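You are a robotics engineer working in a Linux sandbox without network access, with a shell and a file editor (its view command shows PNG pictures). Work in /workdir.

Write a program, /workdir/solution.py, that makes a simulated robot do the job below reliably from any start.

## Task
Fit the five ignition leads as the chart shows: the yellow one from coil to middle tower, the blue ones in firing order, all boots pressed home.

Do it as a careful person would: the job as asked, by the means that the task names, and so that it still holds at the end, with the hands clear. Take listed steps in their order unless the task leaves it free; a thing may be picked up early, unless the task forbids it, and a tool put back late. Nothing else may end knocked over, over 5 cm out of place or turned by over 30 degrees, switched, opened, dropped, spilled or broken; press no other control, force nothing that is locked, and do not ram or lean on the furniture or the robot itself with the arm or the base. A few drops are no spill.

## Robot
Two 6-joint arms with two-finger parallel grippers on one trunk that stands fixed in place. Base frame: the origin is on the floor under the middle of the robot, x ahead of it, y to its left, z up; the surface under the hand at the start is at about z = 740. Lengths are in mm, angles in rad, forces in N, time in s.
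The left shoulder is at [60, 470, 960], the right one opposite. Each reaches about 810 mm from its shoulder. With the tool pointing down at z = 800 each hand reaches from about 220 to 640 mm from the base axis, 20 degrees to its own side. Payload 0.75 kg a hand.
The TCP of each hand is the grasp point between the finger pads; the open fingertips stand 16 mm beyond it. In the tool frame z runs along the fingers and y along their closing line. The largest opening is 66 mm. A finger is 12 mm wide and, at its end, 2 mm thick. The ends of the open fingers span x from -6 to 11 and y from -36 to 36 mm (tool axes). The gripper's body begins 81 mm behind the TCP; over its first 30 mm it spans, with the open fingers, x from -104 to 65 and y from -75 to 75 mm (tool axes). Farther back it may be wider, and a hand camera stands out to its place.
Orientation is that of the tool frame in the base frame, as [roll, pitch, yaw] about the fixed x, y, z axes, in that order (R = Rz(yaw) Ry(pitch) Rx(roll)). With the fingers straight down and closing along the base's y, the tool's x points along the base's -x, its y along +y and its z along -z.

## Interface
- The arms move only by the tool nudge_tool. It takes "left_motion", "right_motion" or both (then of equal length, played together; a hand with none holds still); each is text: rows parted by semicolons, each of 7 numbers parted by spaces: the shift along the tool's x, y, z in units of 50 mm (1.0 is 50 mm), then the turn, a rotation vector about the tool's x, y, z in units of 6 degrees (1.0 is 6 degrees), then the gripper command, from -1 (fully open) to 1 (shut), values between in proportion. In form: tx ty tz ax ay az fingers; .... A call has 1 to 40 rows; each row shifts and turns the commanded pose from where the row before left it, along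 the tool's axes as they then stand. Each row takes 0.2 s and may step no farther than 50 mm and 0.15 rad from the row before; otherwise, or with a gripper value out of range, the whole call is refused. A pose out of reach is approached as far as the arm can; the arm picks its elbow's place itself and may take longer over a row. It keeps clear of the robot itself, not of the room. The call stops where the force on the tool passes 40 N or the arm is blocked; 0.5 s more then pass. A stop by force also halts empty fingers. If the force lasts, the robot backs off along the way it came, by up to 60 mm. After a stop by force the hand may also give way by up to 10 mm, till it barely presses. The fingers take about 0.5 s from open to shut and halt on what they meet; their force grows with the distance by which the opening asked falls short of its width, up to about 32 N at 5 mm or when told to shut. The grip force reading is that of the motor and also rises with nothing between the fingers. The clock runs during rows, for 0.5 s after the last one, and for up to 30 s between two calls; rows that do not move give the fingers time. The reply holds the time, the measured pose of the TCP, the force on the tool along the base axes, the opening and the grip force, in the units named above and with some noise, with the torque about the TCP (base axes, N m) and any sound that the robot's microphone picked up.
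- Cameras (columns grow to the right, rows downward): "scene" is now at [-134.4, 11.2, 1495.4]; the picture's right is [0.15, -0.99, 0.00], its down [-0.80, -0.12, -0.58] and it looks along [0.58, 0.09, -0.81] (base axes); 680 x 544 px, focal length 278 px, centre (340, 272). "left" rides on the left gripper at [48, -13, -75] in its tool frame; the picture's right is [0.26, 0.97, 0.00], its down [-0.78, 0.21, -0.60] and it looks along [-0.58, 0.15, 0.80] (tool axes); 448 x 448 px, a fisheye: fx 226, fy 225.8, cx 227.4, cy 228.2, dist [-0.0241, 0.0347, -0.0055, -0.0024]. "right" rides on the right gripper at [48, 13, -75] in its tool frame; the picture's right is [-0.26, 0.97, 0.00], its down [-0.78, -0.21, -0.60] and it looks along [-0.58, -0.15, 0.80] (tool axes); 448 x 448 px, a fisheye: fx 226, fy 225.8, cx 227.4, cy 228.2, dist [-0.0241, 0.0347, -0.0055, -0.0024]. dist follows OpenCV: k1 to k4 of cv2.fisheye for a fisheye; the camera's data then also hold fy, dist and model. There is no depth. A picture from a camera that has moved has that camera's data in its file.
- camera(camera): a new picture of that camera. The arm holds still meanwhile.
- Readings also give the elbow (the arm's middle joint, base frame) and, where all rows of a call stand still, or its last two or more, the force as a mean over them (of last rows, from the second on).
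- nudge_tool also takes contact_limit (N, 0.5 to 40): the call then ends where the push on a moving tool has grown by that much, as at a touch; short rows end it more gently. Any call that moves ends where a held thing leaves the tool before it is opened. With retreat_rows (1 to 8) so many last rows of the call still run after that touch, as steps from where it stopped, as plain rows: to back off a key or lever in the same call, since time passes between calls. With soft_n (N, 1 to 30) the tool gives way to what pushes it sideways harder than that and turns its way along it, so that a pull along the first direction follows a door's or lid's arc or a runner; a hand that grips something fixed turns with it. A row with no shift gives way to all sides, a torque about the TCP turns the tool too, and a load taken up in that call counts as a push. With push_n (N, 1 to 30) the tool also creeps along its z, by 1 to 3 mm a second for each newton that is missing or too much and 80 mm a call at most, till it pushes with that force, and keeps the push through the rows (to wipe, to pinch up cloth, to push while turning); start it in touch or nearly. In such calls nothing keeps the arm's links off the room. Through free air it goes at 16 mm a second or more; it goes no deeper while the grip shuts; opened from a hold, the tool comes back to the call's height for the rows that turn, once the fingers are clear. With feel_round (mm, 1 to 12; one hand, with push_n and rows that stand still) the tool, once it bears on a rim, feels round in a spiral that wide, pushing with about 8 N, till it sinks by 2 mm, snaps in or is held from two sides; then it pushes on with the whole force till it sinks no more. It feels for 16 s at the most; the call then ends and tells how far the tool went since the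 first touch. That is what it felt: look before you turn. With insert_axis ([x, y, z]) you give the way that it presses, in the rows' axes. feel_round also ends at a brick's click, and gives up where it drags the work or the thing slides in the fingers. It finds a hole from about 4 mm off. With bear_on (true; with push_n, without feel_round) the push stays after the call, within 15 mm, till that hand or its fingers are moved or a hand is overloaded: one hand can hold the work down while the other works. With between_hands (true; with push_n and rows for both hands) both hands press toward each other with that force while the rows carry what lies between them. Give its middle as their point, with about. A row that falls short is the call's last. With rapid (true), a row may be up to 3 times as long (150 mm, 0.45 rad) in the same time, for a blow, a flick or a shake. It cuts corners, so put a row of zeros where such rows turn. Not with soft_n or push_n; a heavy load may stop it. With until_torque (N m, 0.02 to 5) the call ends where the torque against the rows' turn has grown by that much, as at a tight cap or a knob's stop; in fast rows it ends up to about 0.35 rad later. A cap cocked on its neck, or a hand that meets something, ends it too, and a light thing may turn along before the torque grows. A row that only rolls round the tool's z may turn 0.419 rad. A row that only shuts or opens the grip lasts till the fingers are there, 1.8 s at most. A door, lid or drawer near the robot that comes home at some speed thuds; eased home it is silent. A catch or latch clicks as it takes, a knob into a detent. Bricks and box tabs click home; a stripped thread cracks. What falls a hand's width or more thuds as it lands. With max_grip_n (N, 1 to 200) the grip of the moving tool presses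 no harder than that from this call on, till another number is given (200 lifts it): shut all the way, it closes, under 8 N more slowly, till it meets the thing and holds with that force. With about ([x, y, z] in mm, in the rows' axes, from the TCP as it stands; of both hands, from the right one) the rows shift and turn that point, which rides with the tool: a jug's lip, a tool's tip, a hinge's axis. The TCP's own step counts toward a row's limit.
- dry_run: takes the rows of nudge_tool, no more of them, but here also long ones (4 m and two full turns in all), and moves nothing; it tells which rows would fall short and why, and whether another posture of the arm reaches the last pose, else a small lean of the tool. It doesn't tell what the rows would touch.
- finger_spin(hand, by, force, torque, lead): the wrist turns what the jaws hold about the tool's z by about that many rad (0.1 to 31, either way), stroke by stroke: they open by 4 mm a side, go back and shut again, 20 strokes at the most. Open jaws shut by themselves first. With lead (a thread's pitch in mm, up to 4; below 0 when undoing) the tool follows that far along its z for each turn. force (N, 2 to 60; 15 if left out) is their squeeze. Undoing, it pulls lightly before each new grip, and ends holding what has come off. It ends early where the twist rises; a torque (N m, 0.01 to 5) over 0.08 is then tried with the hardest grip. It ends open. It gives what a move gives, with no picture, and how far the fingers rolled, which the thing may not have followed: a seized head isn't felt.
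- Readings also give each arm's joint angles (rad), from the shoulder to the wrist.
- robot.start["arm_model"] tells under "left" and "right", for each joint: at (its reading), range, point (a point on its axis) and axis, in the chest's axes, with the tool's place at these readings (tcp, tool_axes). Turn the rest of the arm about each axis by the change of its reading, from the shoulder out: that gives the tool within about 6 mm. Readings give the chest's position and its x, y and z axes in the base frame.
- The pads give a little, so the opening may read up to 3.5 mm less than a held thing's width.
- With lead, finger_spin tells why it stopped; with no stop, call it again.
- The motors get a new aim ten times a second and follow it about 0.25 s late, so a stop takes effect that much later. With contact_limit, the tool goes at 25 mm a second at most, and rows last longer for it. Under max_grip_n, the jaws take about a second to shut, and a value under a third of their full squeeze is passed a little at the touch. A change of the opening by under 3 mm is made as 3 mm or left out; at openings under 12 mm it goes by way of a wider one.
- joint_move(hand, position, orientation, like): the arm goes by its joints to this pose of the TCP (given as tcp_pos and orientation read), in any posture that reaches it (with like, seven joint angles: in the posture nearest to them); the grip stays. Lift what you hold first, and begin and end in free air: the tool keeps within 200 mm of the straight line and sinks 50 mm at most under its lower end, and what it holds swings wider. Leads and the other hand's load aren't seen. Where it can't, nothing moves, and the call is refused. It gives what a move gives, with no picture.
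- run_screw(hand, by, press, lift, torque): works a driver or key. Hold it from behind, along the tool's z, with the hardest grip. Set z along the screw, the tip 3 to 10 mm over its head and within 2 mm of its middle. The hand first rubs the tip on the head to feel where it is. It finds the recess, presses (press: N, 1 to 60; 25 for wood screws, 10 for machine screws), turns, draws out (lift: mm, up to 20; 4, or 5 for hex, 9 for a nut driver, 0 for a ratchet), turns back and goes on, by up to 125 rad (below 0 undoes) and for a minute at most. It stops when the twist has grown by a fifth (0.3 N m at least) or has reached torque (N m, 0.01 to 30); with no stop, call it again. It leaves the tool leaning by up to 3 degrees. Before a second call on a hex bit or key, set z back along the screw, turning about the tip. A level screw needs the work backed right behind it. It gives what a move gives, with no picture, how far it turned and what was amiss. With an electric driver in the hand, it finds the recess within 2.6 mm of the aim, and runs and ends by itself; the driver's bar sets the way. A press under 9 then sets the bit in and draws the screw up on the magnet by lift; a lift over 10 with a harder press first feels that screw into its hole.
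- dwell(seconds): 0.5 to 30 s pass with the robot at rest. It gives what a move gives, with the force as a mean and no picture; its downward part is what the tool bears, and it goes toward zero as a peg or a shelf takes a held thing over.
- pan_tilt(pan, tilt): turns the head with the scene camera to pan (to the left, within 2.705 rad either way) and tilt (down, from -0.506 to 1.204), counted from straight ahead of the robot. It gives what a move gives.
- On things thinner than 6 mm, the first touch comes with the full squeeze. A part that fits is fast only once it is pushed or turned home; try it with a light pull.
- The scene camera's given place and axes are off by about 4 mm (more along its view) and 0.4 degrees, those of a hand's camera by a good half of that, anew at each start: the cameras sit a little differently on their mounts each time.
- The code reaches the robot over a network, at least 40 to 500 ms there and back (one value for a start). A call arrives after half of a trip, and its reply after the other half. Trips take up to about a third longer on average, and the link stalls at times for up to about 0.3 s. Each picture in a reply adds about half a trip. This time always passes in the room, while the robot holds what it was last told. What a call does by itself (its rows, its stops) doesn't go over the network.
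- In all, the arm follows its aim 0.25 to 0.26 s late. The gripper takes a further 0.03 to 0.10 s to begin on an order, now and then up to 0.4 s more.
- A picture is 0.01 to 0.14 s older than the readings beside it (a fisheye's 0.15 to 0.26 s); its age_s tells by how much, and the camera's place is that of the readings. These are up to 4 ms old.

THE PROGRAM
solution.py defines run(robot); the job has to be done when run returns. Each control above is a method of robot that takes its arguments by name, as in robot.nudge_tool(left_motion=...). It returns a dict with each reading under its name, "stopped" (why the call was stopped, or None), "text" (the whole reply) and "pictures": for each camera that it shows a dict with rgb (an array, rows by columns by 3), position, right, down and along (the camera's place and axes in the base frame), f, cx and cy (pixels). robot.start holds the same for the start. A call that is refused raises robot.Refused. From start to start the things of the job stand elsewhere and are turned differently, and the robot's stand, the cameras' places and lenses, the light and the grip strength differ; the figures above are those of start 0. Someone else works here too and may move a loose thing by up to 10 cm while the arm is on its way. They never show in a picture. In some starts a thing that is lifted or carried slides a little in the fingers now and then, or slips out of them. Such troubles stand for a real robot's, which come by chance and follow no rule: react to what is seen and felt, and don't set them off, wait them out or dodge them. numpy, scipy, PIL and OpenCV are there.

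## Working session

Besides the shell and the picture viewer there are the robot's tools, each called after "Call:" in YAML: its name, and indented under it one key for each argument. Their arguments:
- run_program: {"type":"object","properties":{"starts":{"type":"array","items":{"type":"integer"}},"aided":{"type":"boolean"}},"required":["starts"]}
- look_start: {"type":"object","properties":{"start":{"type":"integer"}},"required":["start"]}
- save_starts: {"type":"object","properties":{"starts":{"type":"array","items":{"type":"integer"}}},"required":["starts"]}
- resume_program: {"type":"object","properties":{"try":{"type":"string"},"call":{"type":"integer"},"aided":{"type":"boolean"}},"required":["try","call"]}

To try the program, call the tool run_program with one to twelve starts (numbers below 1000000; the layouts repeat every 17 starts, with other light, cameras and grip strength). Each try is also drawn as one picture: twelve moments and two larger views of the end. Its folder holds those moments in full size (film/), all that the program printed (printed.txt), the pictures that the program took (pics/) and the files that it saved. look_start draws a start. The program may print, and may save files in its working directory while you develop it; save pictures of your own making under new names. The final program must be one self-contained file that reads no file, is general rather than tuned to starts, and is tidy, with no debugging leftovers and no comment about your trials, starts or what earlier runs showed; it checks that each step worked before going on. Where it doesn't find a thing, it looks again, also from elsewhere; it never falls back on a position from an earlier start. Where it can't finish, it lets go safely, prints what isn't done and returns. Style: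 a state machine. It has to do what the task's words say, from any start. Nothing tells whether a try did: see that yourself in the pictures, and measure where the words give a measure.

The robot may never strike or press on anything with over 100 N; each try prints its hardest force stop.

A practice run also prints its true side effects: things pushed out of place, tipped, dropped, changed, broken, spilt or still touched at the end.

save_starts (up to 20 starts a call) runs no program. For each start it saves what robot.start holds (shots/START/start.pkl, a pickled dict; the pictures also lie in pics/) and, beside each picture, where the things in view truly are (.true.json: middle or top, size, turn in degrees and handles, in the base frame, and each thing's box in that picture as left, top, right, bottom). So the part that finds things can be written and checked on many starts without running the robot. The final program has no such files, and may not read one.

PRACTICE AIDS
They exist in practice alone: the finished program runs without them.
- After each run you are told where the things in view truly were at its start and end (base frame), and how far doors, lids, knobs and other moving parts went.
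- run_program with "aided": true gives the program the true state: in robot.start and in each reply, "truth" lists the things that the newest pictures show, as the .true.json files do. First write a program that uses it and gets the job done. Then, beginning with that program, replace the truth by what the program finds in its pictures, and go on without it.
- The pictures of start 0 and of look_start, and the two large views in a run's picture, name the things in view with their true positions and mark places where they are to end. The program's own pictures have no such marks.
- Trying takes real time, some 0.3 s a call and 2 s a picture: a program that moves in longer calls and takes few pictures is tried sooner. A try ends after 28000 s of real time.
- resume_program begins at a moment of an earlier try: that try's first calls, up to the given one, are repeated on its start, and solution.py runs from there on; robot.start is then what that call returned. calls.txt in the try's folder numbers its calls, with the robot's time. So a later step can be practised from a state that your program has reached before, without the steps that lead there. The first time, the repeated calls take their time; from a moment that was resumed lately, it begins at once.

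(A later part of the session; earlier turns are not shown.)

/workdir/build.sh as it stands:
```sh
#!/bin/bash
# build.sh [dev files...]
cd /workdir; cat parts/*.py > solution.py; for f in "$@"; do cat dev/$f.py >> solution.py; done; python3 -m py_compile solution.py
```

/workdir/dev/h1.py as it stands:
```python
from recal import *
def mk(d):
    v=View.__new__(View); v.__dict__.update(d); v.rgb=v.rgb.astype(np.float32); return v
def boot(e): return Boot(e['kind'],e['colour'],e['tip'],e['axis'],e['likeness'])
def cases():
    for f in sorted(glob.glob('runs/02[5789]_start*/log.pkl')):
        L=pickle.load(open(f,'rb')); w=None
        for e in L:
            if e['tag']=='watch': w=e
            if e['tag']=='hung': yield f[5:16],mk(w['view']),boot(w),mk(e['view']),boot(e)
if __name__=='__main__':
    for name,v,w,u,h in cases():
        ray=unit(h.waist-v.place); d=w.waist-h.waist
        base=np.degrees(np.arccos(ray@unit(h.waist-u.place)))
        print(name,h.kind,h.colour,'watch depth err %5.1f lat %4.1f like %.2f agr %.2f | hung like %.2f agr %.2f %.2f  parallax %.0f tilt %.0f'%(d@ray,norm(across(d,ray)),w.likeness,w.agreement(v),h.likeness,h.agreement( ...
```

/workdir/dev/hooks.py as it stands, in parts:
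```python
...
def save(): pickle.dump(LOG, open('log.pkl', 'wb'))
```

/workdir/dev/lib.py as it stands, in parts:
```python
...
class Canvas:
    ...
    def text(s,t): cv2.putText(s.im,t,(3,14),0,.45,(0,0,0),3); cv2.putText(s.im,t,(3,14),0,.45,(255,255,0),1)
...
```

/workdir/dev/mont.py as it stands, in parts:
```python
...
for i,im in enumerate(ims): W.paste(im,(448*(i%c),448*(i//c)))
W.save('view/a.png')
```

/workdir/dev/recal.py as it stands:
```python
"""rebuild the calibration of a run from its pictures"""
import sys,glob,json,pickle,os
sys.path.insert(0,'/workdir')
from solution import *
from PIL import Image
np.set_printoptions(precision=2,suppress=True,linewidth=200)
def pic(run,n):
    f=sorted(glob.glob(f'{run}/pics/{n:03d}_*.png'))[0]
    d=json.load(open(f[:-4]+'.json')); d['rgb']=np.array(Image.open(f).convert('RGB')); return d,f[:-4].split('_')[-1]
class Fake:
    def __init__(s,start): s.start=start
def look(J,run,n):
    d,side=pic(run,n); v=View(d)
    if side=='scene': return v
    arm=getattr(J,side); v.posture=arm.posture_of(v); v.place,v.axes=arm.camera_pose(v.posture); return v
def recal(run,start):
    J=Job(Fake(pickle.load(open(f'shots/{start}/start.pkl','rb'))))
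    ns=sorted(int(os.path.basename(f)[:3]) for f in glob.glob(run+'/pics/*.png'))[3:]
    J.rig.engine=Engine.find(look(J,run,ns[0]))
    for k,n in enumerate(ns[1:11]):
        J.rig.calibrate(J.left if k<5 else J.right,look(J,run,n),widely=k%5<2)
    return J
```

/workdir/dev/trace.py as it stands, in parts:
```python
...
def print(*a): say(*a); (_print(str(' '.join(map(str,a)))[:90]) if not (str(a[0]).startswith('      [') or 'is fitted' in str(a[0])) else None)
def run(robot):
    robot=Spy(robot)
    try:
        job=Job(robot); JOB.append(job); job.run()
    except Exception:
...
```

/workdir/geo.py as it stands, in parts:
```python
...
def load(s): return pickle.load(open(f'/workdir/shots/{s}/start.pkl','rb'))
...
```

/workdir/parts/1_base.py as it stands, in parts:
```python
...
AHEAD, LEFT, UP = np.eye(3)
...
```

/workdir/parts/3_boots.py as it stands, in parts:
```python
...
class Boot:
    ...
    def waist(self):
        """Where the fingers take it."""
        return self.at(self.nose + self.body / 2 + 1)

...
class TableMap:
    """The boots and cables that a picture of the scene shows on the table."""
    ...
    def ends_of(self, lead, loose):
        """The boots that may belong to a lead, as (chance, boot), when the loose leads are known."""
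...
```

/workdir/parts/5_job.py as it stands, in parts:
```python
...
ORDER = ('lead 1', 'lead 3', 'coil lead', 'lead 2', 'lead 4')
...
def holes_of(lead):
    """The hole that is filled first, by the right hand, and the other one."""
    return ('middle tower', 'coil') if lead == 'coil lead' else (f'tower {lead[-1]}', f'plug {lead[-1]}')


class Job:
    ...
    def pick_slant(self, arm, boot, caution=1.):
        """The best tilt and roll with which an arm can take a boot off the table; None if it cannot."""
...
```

```bash
cd /workdir; grep -v "nudge miss\|^      \[\|spot \|stands\|gauge\|SEATED\|feel_in\|lying" runs/034_start2/trace.txt | cut -c1-150 | awk '/watch/{w++; if(w>1) next} !/watch/{w=0} {print}' | head -170
```

```text
== survey ['lead 1'] call 0 t 0
== choose ['lead 1'] call 24 t 68.0
   chose right tower [ 283.   -300.    749.12] [32.  0.] landing None
== pick ['lead 1'] call 26 t 69.1
   grip right 14.6 [ 1.65  0.   10.32] 31.4
== hang ['lead 1'] call 41 t 97.8
catch: INJECTED slip right 13.8
   bends [101, 48] [(array([ 301.08,  380.54, 1050.43]), 65.9), (array([ 370.08, -171.32, 1275.71]), 13.8)]
== recover ['lead 1'] call 48 t 117.8
== hang ['lead 1'] call 51 t 123.0
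== catch ['lead 1'] call 53 t 124.2
   watch [-31.65   8.07 -33.8 ] 0.44
catch: no boot hangs where the length of the lead would put it
   bends [89, 47] [(array([295.  , -34.93, 899.82]), 65.9), (array([ 371.09, -168.92, 1277.76]), 13.8)]
== recover ['lead 1'] call 78 t 162.9
== lay_down ['lead 1'] call 81 t 170.6
== choose ['lead 1'] call 87 t 196.4
   chose right tower [ 375.5  -555.    749.12] [32.  0.] landing None
== pick ['lead 1'] call 89 t 201.5
   grip right 14.9 [ 3.37  0.   11.19] 29.6
== hang ['lead 1'] call 102 t 227.2
== catch ['lead 1'] call 106 t 243.9
   watch [-15.07 -15.99 -14.29] 0.95
   hung [-15.33 -15.81 -14.27] [ 0.03  0.01 -1.  ] 0.92 ([360.0, -61.0, 832.0], -149.0, 2)
   grip left 17.3 [1.61 0.   4.07] 32.8
== carry ['lead 1'] call 120 t 269.4
== seat_first ['lead 1'] call 122 t 275.8
   seat tower 1 0
== seat_second ['lead 1'] call 142 t 310.7
   seat plug 1 0
== choose ['lead 3'] call 163 t 341.5
   chose left plug [330.5  361.   749.12] [32.  0.] landing None
== pick ['lead 3'] call 165 t 348.3
   grip left 17.3 [2.69 0.   9.45] 31.0
== hang ['lead 3'] call 180 t 377.6
== catch ['lead 3'] call 184 t 391.8
   watch [15.07 -1.51  3.82] 0.85
   hung [12.77 -2.32  4.23] [ 0.04 -0.03 -1.  ] 0.85 ([386.0, 3.0, 858.0], 48.0, 2)
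   grip right 14.6 [2.69 0.   4.02] 32.9
== carry ['lead 3'] call 195 t 413.4
seat_first: INJECTED slip left 2.2
   bends [86, 93] [(array([482.44, 111.  , 911.58]), 2.2), (array([ 491.69, -152.67,  919.75]), 14.6)]
== recover ['lead 3'] call 200 t 424.5
== lay_down ['lead 3'] call 203 t 431.3
== choose ['lead 3'] call 212 t 466.2
   chose right tower [ 352.5  -327.    749.12] [32.  0.] landing None
== pick ['lead 3'] call 214 t 471.4
   grip right 14.9 [ 1.81  0.   10.14] 29.9
== hang ['lead 3'] call 227 t 496.9
== catch ['lead 3'] call 231 t 511.2
   watch [17.67 -0.94 -3.27] 0.92
   hung [16.82 -0.47 -2.93] [ 0.03  0.01 -1.  ] 0.87 ([392.0, -9.0, 843.0], 170.0, 2)
   grip left 17.3 [0.28 0.   4.71] 33.0
== carry ['lead 3'] call 245 t 536.8
== seat_first ['lead 3'] call 247 t 542.7
   seat tower 3 0
== seat_second ['lead 3'] call 282 t 597.9
   seat plug 3 0
== choose ['coil lead'] call 306 t 634.1
   chose right tower [ 407.5  -348.    749.12] [32.  0.] landing None
== pick ['coil lead'] call 308 t 639.9
   grip right 14.6 [ 1.03  0.   10.1 ] 28.9
== hang ['coil lead'] call 321 t 666.3
== catch ['coil lead'] call 325 t 681.7
   watch [ 6.77 -1.54  5.42] 0.8
   hung [ 4.83 -0.98  5.63] [ 0.02  0.48 -0.88] 0.83 ([379.0, 80.0, 861.0], -40.0, 28)
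   grip left 3.5 [50.11  0.    8.44] 9.9
== carry ['coil lead'] call 334 t 702.8
== seat_first ['coil lead'] call 336 t 707.0
   seat middle tower 0
pass_on: INJECTED slip left 0.0
   bends [86, 96] [(array([454.9 ,  11.41, 912.47]), 0.0), (array([ 467.31, -130.75,  881.5 ]), 28.6)]
== recover ['coil lead'] call 382 t 773.7
== choose ['coil lead'] call 387 t 784.5
== unplug ['coil lead'] call 388 t 790.5
   grip right 14.6 [1.76 0.   4.9 ] 33.2
== hang ['coil lead'] call 403 t 815.4
== catch ['coil lead'] call 407 t 836.6
   watch [-13.11 -23.65  -0.28] 0.84
   hung [-14.51 -23.03   0.18] [-0.14 -0.   -0.99] 0.84 ([360.0, 57.0, 855.0], -34.0, 11)
   grip left 4.1 [50.6   0.    7.38] 9.7
== carry ['coil lead'] call 417 t 857.8
== seat_first ['coil lead'] call 419 t 862.0
   seat middle tower 0
== pass_on ['coil lead'] call 549 t 1040.7
   watch [-0.1   0.02 -0.18] 0.94
   hung [-0.23 -2.29 -0.12] [-0.06 -0.09 -0.99] 0.91 ([405.0, -53.0, 859.0], 50.0, 5)
   grip right 15.7 [2.05 0.   5.14] 33.2
== seat_second ['coil lead'] call 567 t 1086.3
   seat coil 70
== choose ['lead 2'] call 605 t 1143.6
   chose right tower [ 358.5  -475.5   749.12] [8. 0.] landing None
== pick ['lead 2'] call 607 t 1151.1
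   grip right 15.1 [-0.58  0.    9.08] 4.6
== hang ['lead 2'] call 622 t 1182.7
== catch ['lead 2'] call 627 t 1204.7
   watch [  7.02 -39.15  11.15] 0.52
catch: no boot hangs where the length of the lead would put it
   bends [96, 92] [(array([293.22,   0.06, 902.64]), 65.9), (array([ 369.95, -138.81, 1197.58]), 14.6)]
== recover ['lead 2'] call 646 t 1235.5
== lay_down ['lead 2'] call 649 t 1243.4
== choose ['lead 2'] call 655 t 1267.0
   chose right tower [ 395.5  -437.5   749.12] [32.  0.] landing None
== pick ['lead 2'] call 657 t 1272.1
   grip right 15.1 [ 1.98  0.   10.2 ] 29.7
== hang ['lead 2'] call 670 t 1297.3
== catch ['lead 2'] call 674 t 1312.4
   watch [-26.84  -1.5   -2.94] 0.46
catch: no boot hangs where the length of the lead would put it
   bends [96, 64] [(array([294.32,  -0.23, 902.36]), 65.9), (array([ 370.85, -134.35, 1197.82]), 14.9)]
== recover ['lead 2'] call 699 t 1351.1
== hang ['lead 2'] call 703 t 1364.1
== catch ['lead 2'] call 705 t 1365.2
   watch [-18.16  -6.05   0.19] 0.44
catch: no boot hangs where the length of the lead would put it
   bends [96, 64] [(array([293.53,  -0.74, 902.46]), 65.9), (array([ 371.02, -133.93, 1197.29]), 14.6)]
== recover ['lead 2'] call 722 t 1392.7
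== lay_down ['lead 2'] call 725 t 1400.3
== choose ['lead 2'] call 731 t 1424.1
   chose left plug [403.   388.5  749.12] [32.  0.] landing None
== pick ['lead 2'] call 733 t 1429.1
   grip left 17.3 [1.83 0.   8.96] 31.3
== hang ['lead 2'] call 747 t 1456.2
== catch ['lead 2'] call 751 t 1470.9
   watch [-49.63  35.21  26.15] 0.25
catch: no boot hangs where the length of the lead would put it
   bends [70, 97] [(array([ 374.87,  160.41, 1185.15]), 17.3), (array([291.63,   0.09, 900.51]), 65.6)]
== recover ['lead 2'] call 762 t 1490.1
== hang ['lead 2'] call 766 t 1503.0
== catch ['lead 2'] call 768 t 1504.0
   watch [ 42.07  11.16 -15.28] 0.3
catch: no boot hangs where the length of the lead would put it
   bends [70, 97] [(array([ 373.96,  159.31, 1184.55]), 17.3), (array([292.33,  -0.1 , 902.65]), 65.6)]
== recover ['lead 2'] call 779 t 1523.2
== lay_down ['lead 2'] call 782 t 1530.8
== choose ['lead 2'] call 788 t 1553.8
   chose left plug [380.5  451.   749.12] [32.  0.] landing None
== pick ['lead 2'] call 790 t 1558.9
   grip left 17.6 [2.79 0.   9.18] 31.8
== hang ['lead 2'] call 804 t 1586.2
== catch ['lead 2'] call 808 t 1601.2
   watch [-49.75  36.23  23.51] 0.16
catch: no boot hangs where the length of the lead would put it
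   bends [68, 97] [(array([ 375.11,  159.59, 1188.67]), 17.3), (array([291.73,   1.01, 901.52]), 65.6)]
== recover ['lead 2'] call 819 t 1620.1
== hang ['lead 2'] call 823 t 1632.9
== catch ['lead 2'] call 825 t 1633.9
   watch [-53.36  32.09  25.62] 0.26
catch: no boot hangs where the length of the lead would put it
   bends [69, 97] [(array([ 374.8 ,  159.8 , 1186.35]), 17.3), (array([291.6 ,   0.25, 902.37]), 65.6)]
== recover ['lead 2'] call 836 t 1653.0
== lay_down ['lead 2'] call 839 t 1660.7
== choose ['lead 2'] call 845 t 1683.6
   chose left plug [378.   449.   749.12] [32.  0.] landing None
== pick ['lead 2'] call 847 t 1688.7
   grip left 17.6 [2.89 0.   9.42] 31.1
== hang ['lead 2'] call 862 t 1716.8
== catch ['lead 2'] call 866 t 1731.9
   watch [14.33  4.74 32.84] 0.25
catch: no boot hangs where the length of the lead would put it
   bends [69, 97] [(array([ 374.61,  158.83, 1187.73]), 17.3), (array([292.92,  -0.08, 902.05]), 65.6)]
== recover ['lead 2'] call 877 t 1751.3
== hang ['lead 2'] call 881 t 1764.2
== catch ['lead 2'] call 883 t 1765.2
   watch [ 39.46   9.73 -15.37] 0.27
catch: no boot hangs where the length of the lead would put it
   bends [69, 97] [(array([ 374.59,  158.03, 1186.65]), 17.3), (array([292.72,   0.12, 901.44]), 65.6)]
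== recover ['lead 2'] call 894 t 1784.4
== lay_down ['lead 2'] call 897 t 1792.1
== choose ['lead 2'] call 903 t 1815.6
```

View /workdir/runs/034_start2/film.png

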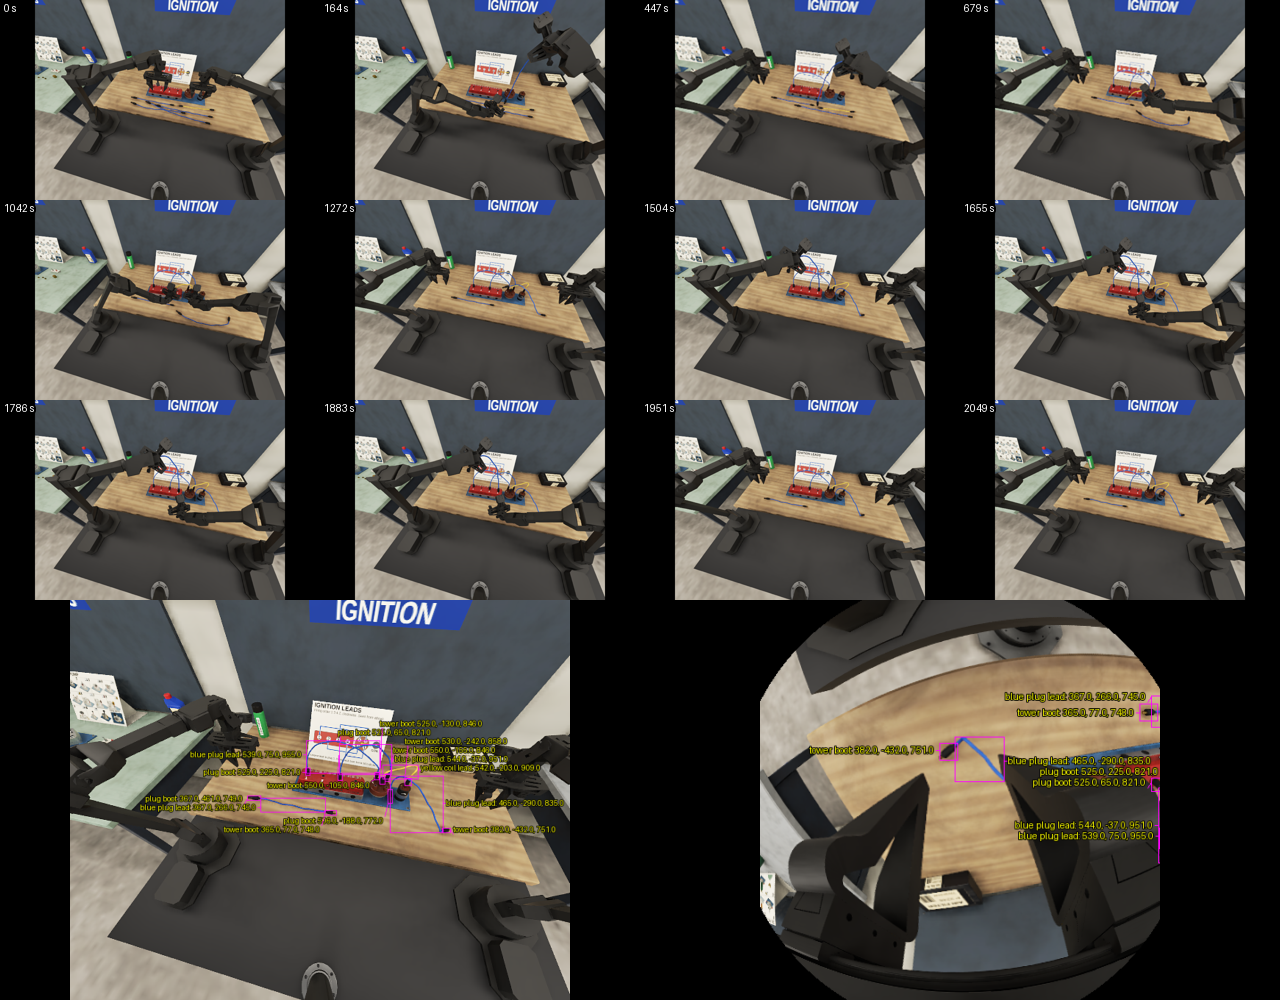

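```bash
cd /workdir && cat > dev/sc.py <<'EOF'
"""scene pictures of a dev run: sc.py RUN  (list)  |  sc.py RUN i j ..."""
import sys,pickle,numpy as np
from PIL import Image,ImageDraw
L=pickle.load(open(sys.argv[1]+'/log.pkl','rb'))
if len(sys.argv)==2:
    print(' '.join(f"{i}:{e['tag']}{e.get('after') and '-'+e['after'] or ''}{e.get('n','')}" for i,e in enumerate(L) if e['tag'] in('scene','watch')).replace('scene','S')); sys.exit()
ims=[]
for i in map(int,sys.argv[2:]):
    e=L[i]; im=Image.fromarray(e['view']['rgb'])
    if e['tag']=='scene': im=im.crop((180,60,560,364)).resize((560,448),Image.LANCZOS)
    ImageDraw.Draw(im).text((3,3),f"{i} {e['tag']} {e.get('after','')} {e.get('n','')}",fill='yellow'); ims.append(im)
c=min(3,len(ims)); W=Image.new('RGB',(560*c,448*((len(ims)+c-1)//c)))
for i,im in enumerate(ims): W.paste(im,(560*(i%c),448*(i//c)))
W.save('view/a.png')
EOF
python3 dev/sc.py runs/034_start2; python3 dev/sc.py runs/034_start6;  grep -v "nudge miss\|^      \[\|spot \|stands\|gauge\|SEATED\|lying\|seat \|hung" runs/034_start6/trace.txt | cut -c1-130 | awk '/watch/{w++; if(w>1) next} !/watch/{w=0} {print}' | sed 's/array//g; s/ t [0-9.]*$//' | head -150
```

```text
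0:S26 3:S-hang 4:S-trouble 5:S-hang 6:watch 7:watch 8:watch 9:watch 10:watch 11:S-trouble 12:S89 15:S-hang 16:watch 18:S-carry 21:S-seat_first 24:S-seat_second 25:S165 28:S-hang 29:watch 31:S-carry 32:S-trouble 33:S214 36:S-hang 37:watch 39:S-carry 42:S-seat_first 45:S-seat_second 46:S308 49:S-hang 50:watch 52:S-carry 55:S-seat_first 56:S-trouble 59:S-hang 60:watch 62:S-carry 66:S-seat_first 67:watch 69:S-pass_on 72:S-seat_second 73:S607 76:S-hang 77:watch 78:watch 79:watch 80:watch 81:watch 82:S-trouble 83:S657 86:S-hang 87:watch 88:watch 89:watch 90:watch 91:watch 92:S-trouble 93:S-hang 94:watch 95:watch 96:watch 97:watch 98:watch 99:S-trouble 100:S733 103:S-hang 104:watch 105:watch 106:watch 107:watch 108:watch 109:S-trouble 110:S-hang 111:watch 112:watch 113:watch 114:watch 115:watch 116:S-trouble 117:S790 120:S-hang 121:watch 122:watch 123:watch 124:watch 125:watch 126:S-trouble 127:S-hang 128:watch 129:watch 130:watch 131:watch 132:watch 133:S-trouble 134:S847 137:S-hang 138:watch 139:watch 140:watch 141:watch 142:watch 143:S-trouble 144:S-hang 145:watch 146:watch 147:watch 148:watch 149:watch 150:S-trouble 151:S905 154:S-hang 155:watch 156:watch 157:watch 158:watch 159:watch 160:S-trouble 161:S-hang 162:watch 163:watch 164:watch 165:watch 166:watch 167:S-trouble 168:S961 171:S-hang 172:watch 173:watch 174:watch 175:watch 176:watch 177:S1001
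0:S26 3:S-hang 4:watch 6:S-carry 9:S-seat_first 10:S-trouble 13:S-hang 14:watch 16:S-carry 19:S-seat_first 22:S-seat_second 23:S201 26:S-hang 27:watch 29:S-carry 30:S-trouble 31:S-trouble 32:S-trouble 33:S-trouble 34:S-trouble 35:S-trouble 36:S266 39:S-hang 40:watch 42:S-carry 45:S-seat_first 48:S-seat_second 49:S364 52:S387 55:S-hang 56:watch 58:S-carry 61:S-seat_first 62:watch 64:S-pass_on 65:S-trouble 68:S-hang 69:watch 71:S-carry 74:S-seat_first 75:watch 77:S-pass_on 80:S-seat_second 81:S593 84:S-hang 85:watch 87:S-trouble 88:S-hang 89:watch 91:S-carry 94:S-seat_first 95:S-trouble 98:S-hang 99:watch 101:S-carry 104:S-seat_first 107:S-seat_second 108:S783 111:S-hang 112:watch 114:watch 116:watch 118:S-trouble 119:S-hang 120:watch 122:S-carry 123:S-trouble 124:S-trouble 125:S-trouble 126:S891 129:S913 132:S932 135:S-hang 136:watch 137:watch 138:watch 139:watch 140:watch 141:S-trouble 142:S975 145:S-hang 146:watch 147:watch 148:watch 149:watch 150:watch 151:S1016
== survey ['lead 1'] call 0
== choose ['lead 1'] call 24
   chose right tower [ 340.   -358.    748.46] [32.  0.] landing None
== pick ['lead 1'] call 26
   grip right 14.7 [2.53 0.   9.76] 29.9
== hang ['lead 1'] call 40
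== catch ['lead 1'] call 44
   watch [ 18.27  -7.   -11.3 ] 0.86
   grip left 17.4 [2.79 0.   4.78] 32.9
== carry ['lead 1'] call 53
== seat_first ['lead 1'] call 55
   feel_in True nudges 17
seat_second: INJECTED slip left 0.0
   bends [89, 101] [(([528.22, 165.09, 906.16]), 0.0), (([ 297.39, -381.11, 1054.29]), 28.5)]
== recover ['lead 1'] call 89
== choose ['lead 1'] call 93
== unplug ['lead 1'] call 94
   grip right 14.4 [2.12 0.   4.4 ] 33.2
== hang ['lead 1'] call 105
== catch ['lead 1'] call 109
   watch [  8.27 -10.07 -10.34] 0.86
   grip left 17.1 [1.55 0.   4.52] 33.0
== carry ['lead 1'] call 119
== seat_first ['lead 1'] call 121
   feel_in True nudges 43
== seat_second ['lead 1'] call 178
   feel_in True nudges 6
== choose ['lead 3'] call 199
   chose right tower [ 388.   -427.5   748.46] [32.  0.] landing None
== pick ['lead 3'] call 201
   grip right 14.7 [1.94 0.   9.58] 31.2
== hang ['lead 3'] call 214
== catch ['lead 3'] call 218
   watch [20.79  0.22 -5.56] 0.89
   grip left 17.7 [1.15 0.   4.91] 33.1
== carry ['lead 3'] call 228
seat_first: INJECTED slip right 0.0
   bends [66, 100] [(([526.76,   6.96, 905.33]), 17.7), (([ 526.75, -260.43,  925.74]), 0.0)]
== recover ['lead 3'] call 233
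== hang ['lead 3'] call 238
hang: stopped in row 17 (left hand): the force on the tool passed its limit at 40 N (the readings are from after the stop); the co
   bends [86, 100] [(([399.59, 108.05, 963.6 ]), 17.7), (([ 299.17, -380.18, 1054.14]), 32.1)]
== recover ['lead 3'] call 240
== hang ['lead 3'] call 243
hang: stopped in row 9 (left hand): the force on the tool passed its limit at 40 N (the readings are from after the stop); the com
   bends [91, 100] [(([361.08, 155.73, 975.21]), 17.4), (([ 301.44, -379.48, 1047.45]), 32.1)]
== recover ['lead 3'] call 245
== lay_down ['lead 3'] call 247
lay_down: stopped in row 4 (left hand): the force on the tool passed its limit at 40 N (the readings are from after the stop); the
   bends [92, 100] [(([354.39, 155.99, 976.69]), 17.4), (([ 299.86, -380.19, 1050.97]), 32.1)]
== recover ['lead 3'] call 250
== lay_down ['lead 3'] call 252
lay_down: stopped in row 4 (left hand): the force on the tool passed its limit at 40 N (the readings are from after the stop); the
   bends [92, 100] [(([349.68, 154.44, 976.88]), 17.4), (([ 301.84, -379.47, 1047.53]), 32.1)]
== recover ['lead 3'] call 255
== lay_down ['lead 3'] call 257
lay_down: stopped in row 4 (left hand): the force on the tool passed its limit at 40 N (the readings are from after the stop); the
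   bends [92, 100] [(([345.37, 153.88, 977.97]), 17.4), (([ 300.64, -380.37, 1048.44]), 32.1)]
== recover ['lead 3'] call 260
== choose ['lead 3'] call 264
   chose right tower [ 375.5  -152.5   748.46] [32.  0.] landing None
== pick ['lead 3'] call 266
   grip right 14.4 [ 1.96  0.   10.29] 29.1
== hang ['lead 3'] call 284
== catch ['lead 3'] call 288
   watch [ 8.24 -3.09 -7.62] 0.92
   grip left 17.4 [-0.12  0.    4.26] 33.2
== carry ['lead 3'] call 304
== seat_first ['lead 3'] call 306
   feel_in True nudges 17
== seat_second ['lead 3'] call 337
   feel_in True nudges 8
== choose ['coil lead'] call 362
   chose left plug [312.5    8.   748.46] [8. 0.] landing [377.5    8.   748.46]
== pick ['coil lead'] call 364
   grip left 17.4 [3.03 0.   6.73] 7.7
== draw_in ['coil lead'] call 380
== choose ['coil lead'] call 385
   chose right tower [ 498.5  -485.5   748.46] [32.  0.] landing None
== pick ['coil lead'] call 387
   grip right 14.7 [2.2  0.   9.85] 33.4
== hang ['coil lead'] call 400
== catch ['coil lead'] call 404
   watch [52.3  -6.05 -6.34] 0.83
   grip left 2.4 [49.83  0.    9.27] 9.7
== carry ['coil lead'] call 414
== seat_first ['coil lead'] call 416
   feel_in True nudges 6
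== pass_on ['coil lead'] call 435
   watch [-4.71  8.61 -0.83] 0.87
   grip right 14.4 [2.31 0.   4.65] 33.0
seat_second: INJECTED slip right 0.0
   bends [100, 99] [(([ 298.1 ,  380.25, 1060.46]), 29.4), (([ 443.58, -149.17,  860.24]), 0.0)]
== recover ['coil lead'] call 455
== choose ['coil lead'] call 459
== unplug ['coil lead'] call 460
   grip right 14.4 [1.65 0.   4.31] 33.3
== hang ['coil lead'] call 472
== catch ['coil lead'] call 476
   watch [-19.3  -28.4   -6.73] 0.9
   grip left 3.0 [50.49  0.    7.99] 10.2
== carry ['coil lead'] call 490
== seat_first ['coil lead'] call 492
   feel_in True nudges 43
   grip right 14.7 [4.63 0.   4.74] 20.0
   again 6
== pass_on ['coil lead'] call 556
   watch [-1.95  8.01 -0.11] 0.89
   grip right 14.7 [1.7  0.   3.91] 33.0
== seat_second ['coil lead'] call 573
   feel_in True nudges 4
== choose ['lead 2'] call 591
   chose left plug [365.     0.5  748.46] [-5.  0.] landing None
== pick ['lead 2'] call 593
   grip left 17.4 [1.97 0.   7.27] -4.6
== hang ['lead 2'] call 612
== catch ['lead 2'] call 616
   watch [21.14 -0.49 20.23] 0.86
   grip right 14.7 [2.04 0.   4.23] 32.9
== turn_over ['lead 2'] call 630
turn_over: an arm fell short
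   bends [98, 60] [(([359.88,  20.33, 855.59]), 32.4), (([ 378.53, -138.73, 1195.43]), 14.7)]
== recover ['lead 2'] call 634
== hang ['lead 2'] call 640
== catch ['lead 2'] call 642
   watch [ 29.   -12.51   9.68] 0.92
   grip left 18.6 [0.39 0.   6.15] 33.1
== carry ['lead 2'] call 656
== seat_first ['lead 2'] call 658
   feel_in True nudges 22
seat_second: INJECTED slip left 0.0
   bends [81, 101] [(([528.5 ,  86.23, 917.24]), 0.0), (([ 297.93, -382.96, 1051.85]), 28.5)]
== recover ['lead 2'] call 696
== choose ['lead 2'] call 700
== unplug ['lead 2'] call 701
   grip right 14.4 [1.71 0.   5.17] 33.2
== hang ['lead 2'] call 712
== catch ['lead 2'] call 716
   watch [ 29.93 -13.14   3.44] 0.94
   grip left 18.3 [1.32 0.   4.07] 33.1
== carry ['lead 2'] call 726
== seat_first ['lead 2'] call 728
   feel_in True nudges 20
== seat_second ['lead 2'] call 761
   feel_in True nudges 6
== choose ['lead 4'] call 781
   chose right tower [455.5  -82.5  748.46] [8. 0.] landing None
== pick ['lead 4'] call 783
   grip right 14.7 [2.98 0.   9.12] 8.3
== hang ['lead 4'] call 797
```

```bash
cd /workdir && python3 dev/sc.py runs/034_start2 12 33 46 73 76 77 83 86 87; cp view/a.png view/b.png; python3 dev/sc.py runs/034_start6 29 30 31 35 36 49 123 125 126;  grep -v "nudge miss\|^      \[\|spot \|stands\|gauge\|SEATED\|lying\|seat " runs/034_start6/trace.txt | cut -c1-130 | awk '/watch/{w++; if(w>1) next} !/watch/{w=0} {print}' | sed 's/array//g; s/ t [0-9.]*$//' | sed -n '/hang ..lead 4.. call 797/,$p' | head -60
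```

```text
== hang ['lead 4'] call 797
== catch ['lead 4'] call 801
   watch [15.99  4.29 -2.87] 0.89
   hung [16.01  4.38 -3.05] [-0.01  0.05 -1.  ] 0.86 ([397.0, 44.0, 844.0], 171.0, 3)
   grip left 2.7 [50.21  0.    8.85] 9.9
== turn_over ['lead 4'] call 810
== catch ['lead 4'] call 813
   watch [12.71 22.55 27.97] 0.91
   hung [16.24 23.56 27.82] [ 0.06  0.11 -0.99] 0.78 ([400.0, -9.0, 881.0], 33.0, 12)
   grip right 15.3 [1.98 0.   4.58] 33.1
== turn_over ['lead 4'] call 828
== catch ['lead 4'] call 831
   watch [ 10.97 -11.56  17.42] 0.87
   hung [ 12.71 -11.87  17.55] [-0.18 -0.29 -0.94] 0.76 ([391.0, 27.0, 866.0], -180.0, 21)
catch: the left fingers shut to 1.8 mm, so not on the lead
   bends [97, 69] [(([402.6 ,  38.18, 922.46]), 33.9), (([ 376.3 ,  -94.72, 1100.13]), 15.0)]
== recover ['lead 4'] call 848
== hang ['lead 4'] call 852
== catch ['lead 4'] call 854
   watch [ 9.72 -9.06 18.28] 0.82
   hung [ 8.51 -8.6  18.14] [-0.17 -0.31 -0.94] 0.82 ([391.0, 27.0, 865.0], 180.0, 21)
   grip left 2.7 [48.98  0.    8.6 ] 10.3
== carry ['lead 4'] call 864
seat_first: INJECTED slip left 3.0 right 3.9
   bends [52, 110] [(([493.94, -92.41, 924.08]), 3.0), (([ 481.57, -256.43,  923.1 ]), 3.9)]
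== recover ['lead 4'] call 869
== lay_down ['lead 4'] call 872
lay_down: stopped in row 17 (left hand): the force on the tool passed its limit at 40 N (the readings are from after the stop); th
   bends [84, 97] [(([ 399.47,   50.19, 1059.13]), 3.0), (([397.24, -64.13, 891.36]), 3.9)]
== recover ['lead 4'] call 874
== lay_down ['lead 4'] call 876
lay_down: stopped in row 9 (left hand): the force on the tool passed its limit at 40 N (the readings are from after the stop); the
   bends [86, 93] [(([ 381.16,   74.87, 1086.11]), 3.0), (([375.89, -23.46, 906.97]), 3.9)]
== recover ['lead 4'] call 878
== lay_down ['lead 4'] call 880
== choose ['lead 4'] call 889
   chose left plug [321.5  333.5  748.46] [8. 0.] landing [392.5  333.5  748.46]
== pick ['lead 4'] call 891
   grip left 17.7 [1.47 0.   7.11] 2.6
== draw_in ['lead 4'] call 905
== choose ['lead 4'] call 911
   chose left plug [324.5  323.5  748.46] [8. 0.] landing [397.5  323.5  748.46]
== pick ['lead 4'] call 913
   grip left 17.4 [-1.33  0.   10.6 ] 2.1
== draw_in ['lead 4'] call 924
== choose ['lead 4'] call 930
   chose left plug [334.   305.5  748.46] [8. 0.] landing None
== pick ['lead 4'] call 932
   grip left 17.4 [1.12 0.   6.93] 2.9
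== hang ['lead 4'] call 947
== catch ['lead 4'] call 951
   watch [22.42 59.65 -6.49] 0.38
catch: no boot hangs where the length of the lead would put it
   bends [105, 104] [(([ 371.99,  124.78, 1089.79]), 17.4), (([289.91, -35.62, 902.64]), 66.0)]
== recover ['lead 4'] call 964
== lay_down ['lead 4'] call 967
== choose ['lead 4'] call 973
   chose left plug [378.   348.   748.46] [32.  0.] landing None
== pick ['lead 4'] call 975
   grip left 17.4 [2.37 0.   8.96] 35.8
```

View /workdir/view/b.png

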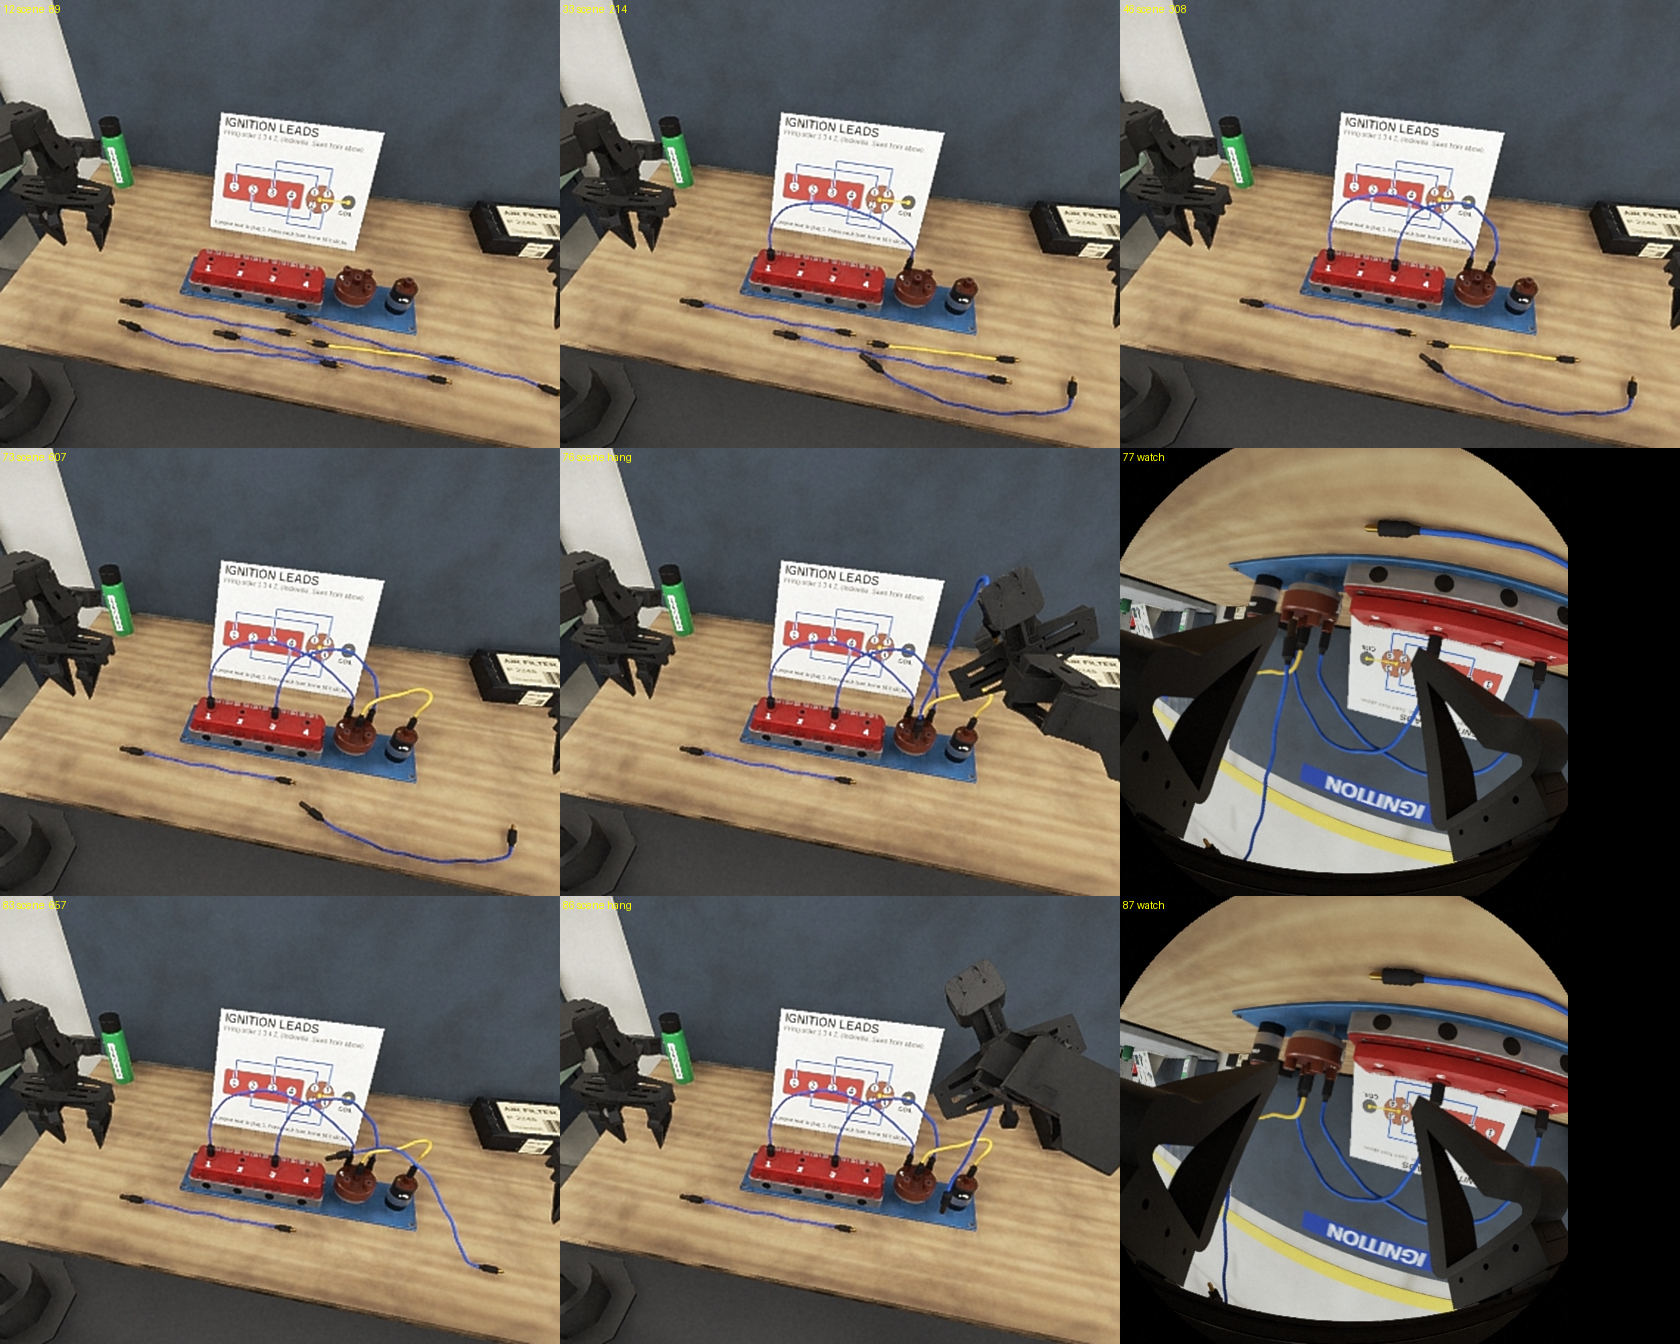

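View /workdir/view/a.png

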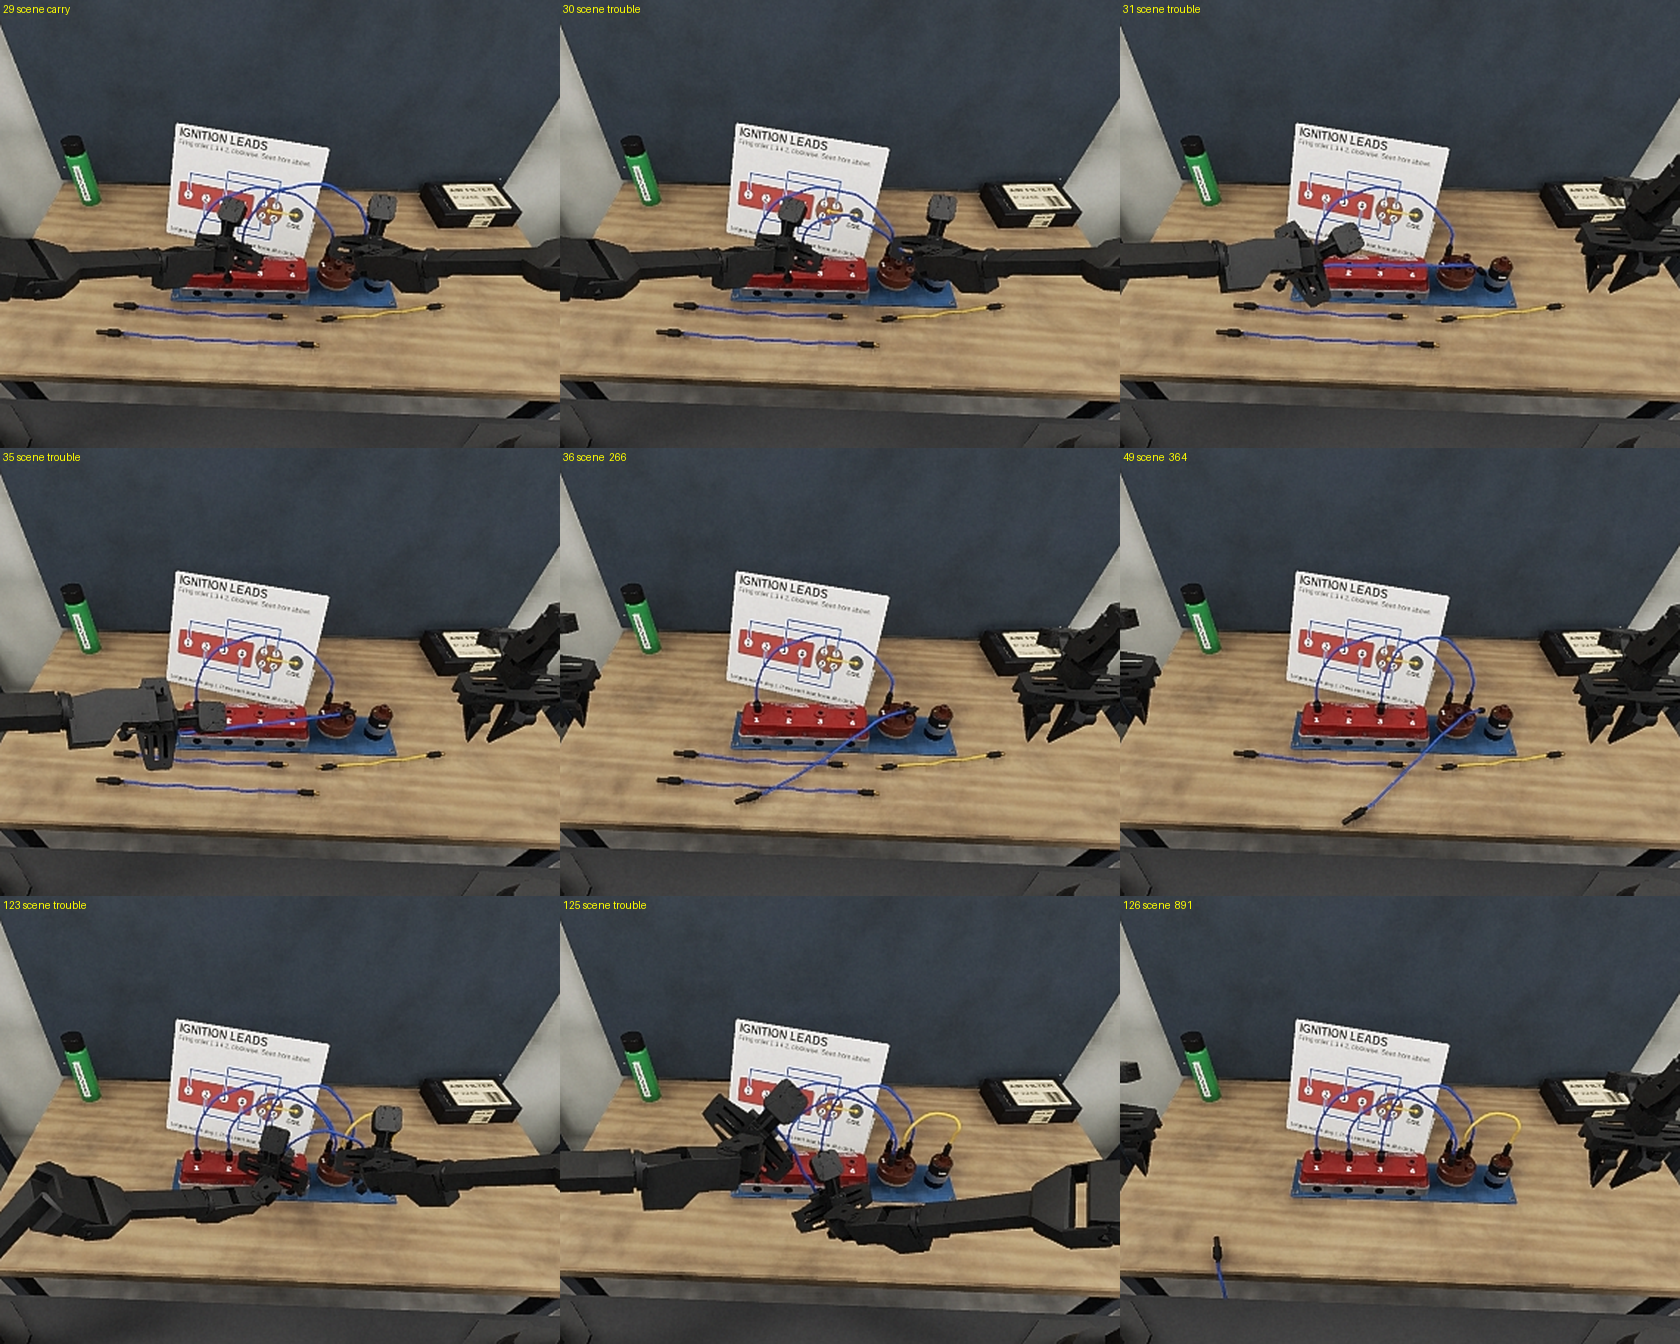

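```bash
cd /workdir
./build.sh; cat > dev/t3.py <<'EOF'
from h1 import *
run='runs/034_start2'; J=recal(run,2); L=pickle.load(open(run+'/log.pkl','rb'))
J.seated=[h for l in ORDER[:3] for h in holes_of(l)]
for i in (83,100,117):
    T=TableMap(mk(L[i]['view']),J.engine)
    print(i,[(b.kind,b.colour,b.waist.round(),round(float(b.likeness),2)) for b in T.boots])
    for c,b in T.ends_of(J.lead,J.todo): print('   ',round(c,2),b.kind,b.waist,b.axis,[J.pick_slant(a,b) and np.degrees(J.pick_slant(a,b)) for a in J.rig.arms])
EOF
python3 dev/t3.py; python3 dev/sc.py runs/034_start2 100 117 88; cp view/a.png view/b.png; python3 dev/sc.py runs/034_start6 135 136 146
```

```text
83 [('plug', 'blue', array([398., 386., 749.]), 0.94), ('tower', 'blue', array([ 396., -438.,  749.]), 0.9), ('tower', 'blue', array([398.,  15., 749.]), 0.86)]
    0.0 plug [398.   386.   749.12] [0. 1. 0.] [array([32.,  0.]), None]
    0.5 tower [ 395.5  -437.5   749.12] [-0.13 -0.99  0.  ] [None, array([32.,  0.])]
    0.0 tower [398.    15.   749.12] [-0. -1.  0.] [array([32.,  0.]), array([-5.,  0.])]
100 [('plug', 'blue', array([403., 388., 749.]), 0.94), ('tower', 'blue', array([398.,  16., 749.]), 0.86)]
    0.0 plug [403.   388.5  749.12] [0. 1. 0.] [array([32.,  0.]), None]
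    0.0 tower [398.    15.5  749.12] [-0. -1.  0.] [array([32.,  0.]), array([-5.,  0.])]
117 [('plug', 'blue', array([380., 451., 749.]), 0.92), ('tower', 'blue', array([386.,  78., 749.]), 0.85)]
    0.0 plug [380.5  451.   749.12] [0. 1. 0.] [array([32.,  0.]), None]
    0.0 tower [386.    77.5  749.12] [-0. -1.  0.] [array([32.,  0.]), array([-20.,   0.])]
```

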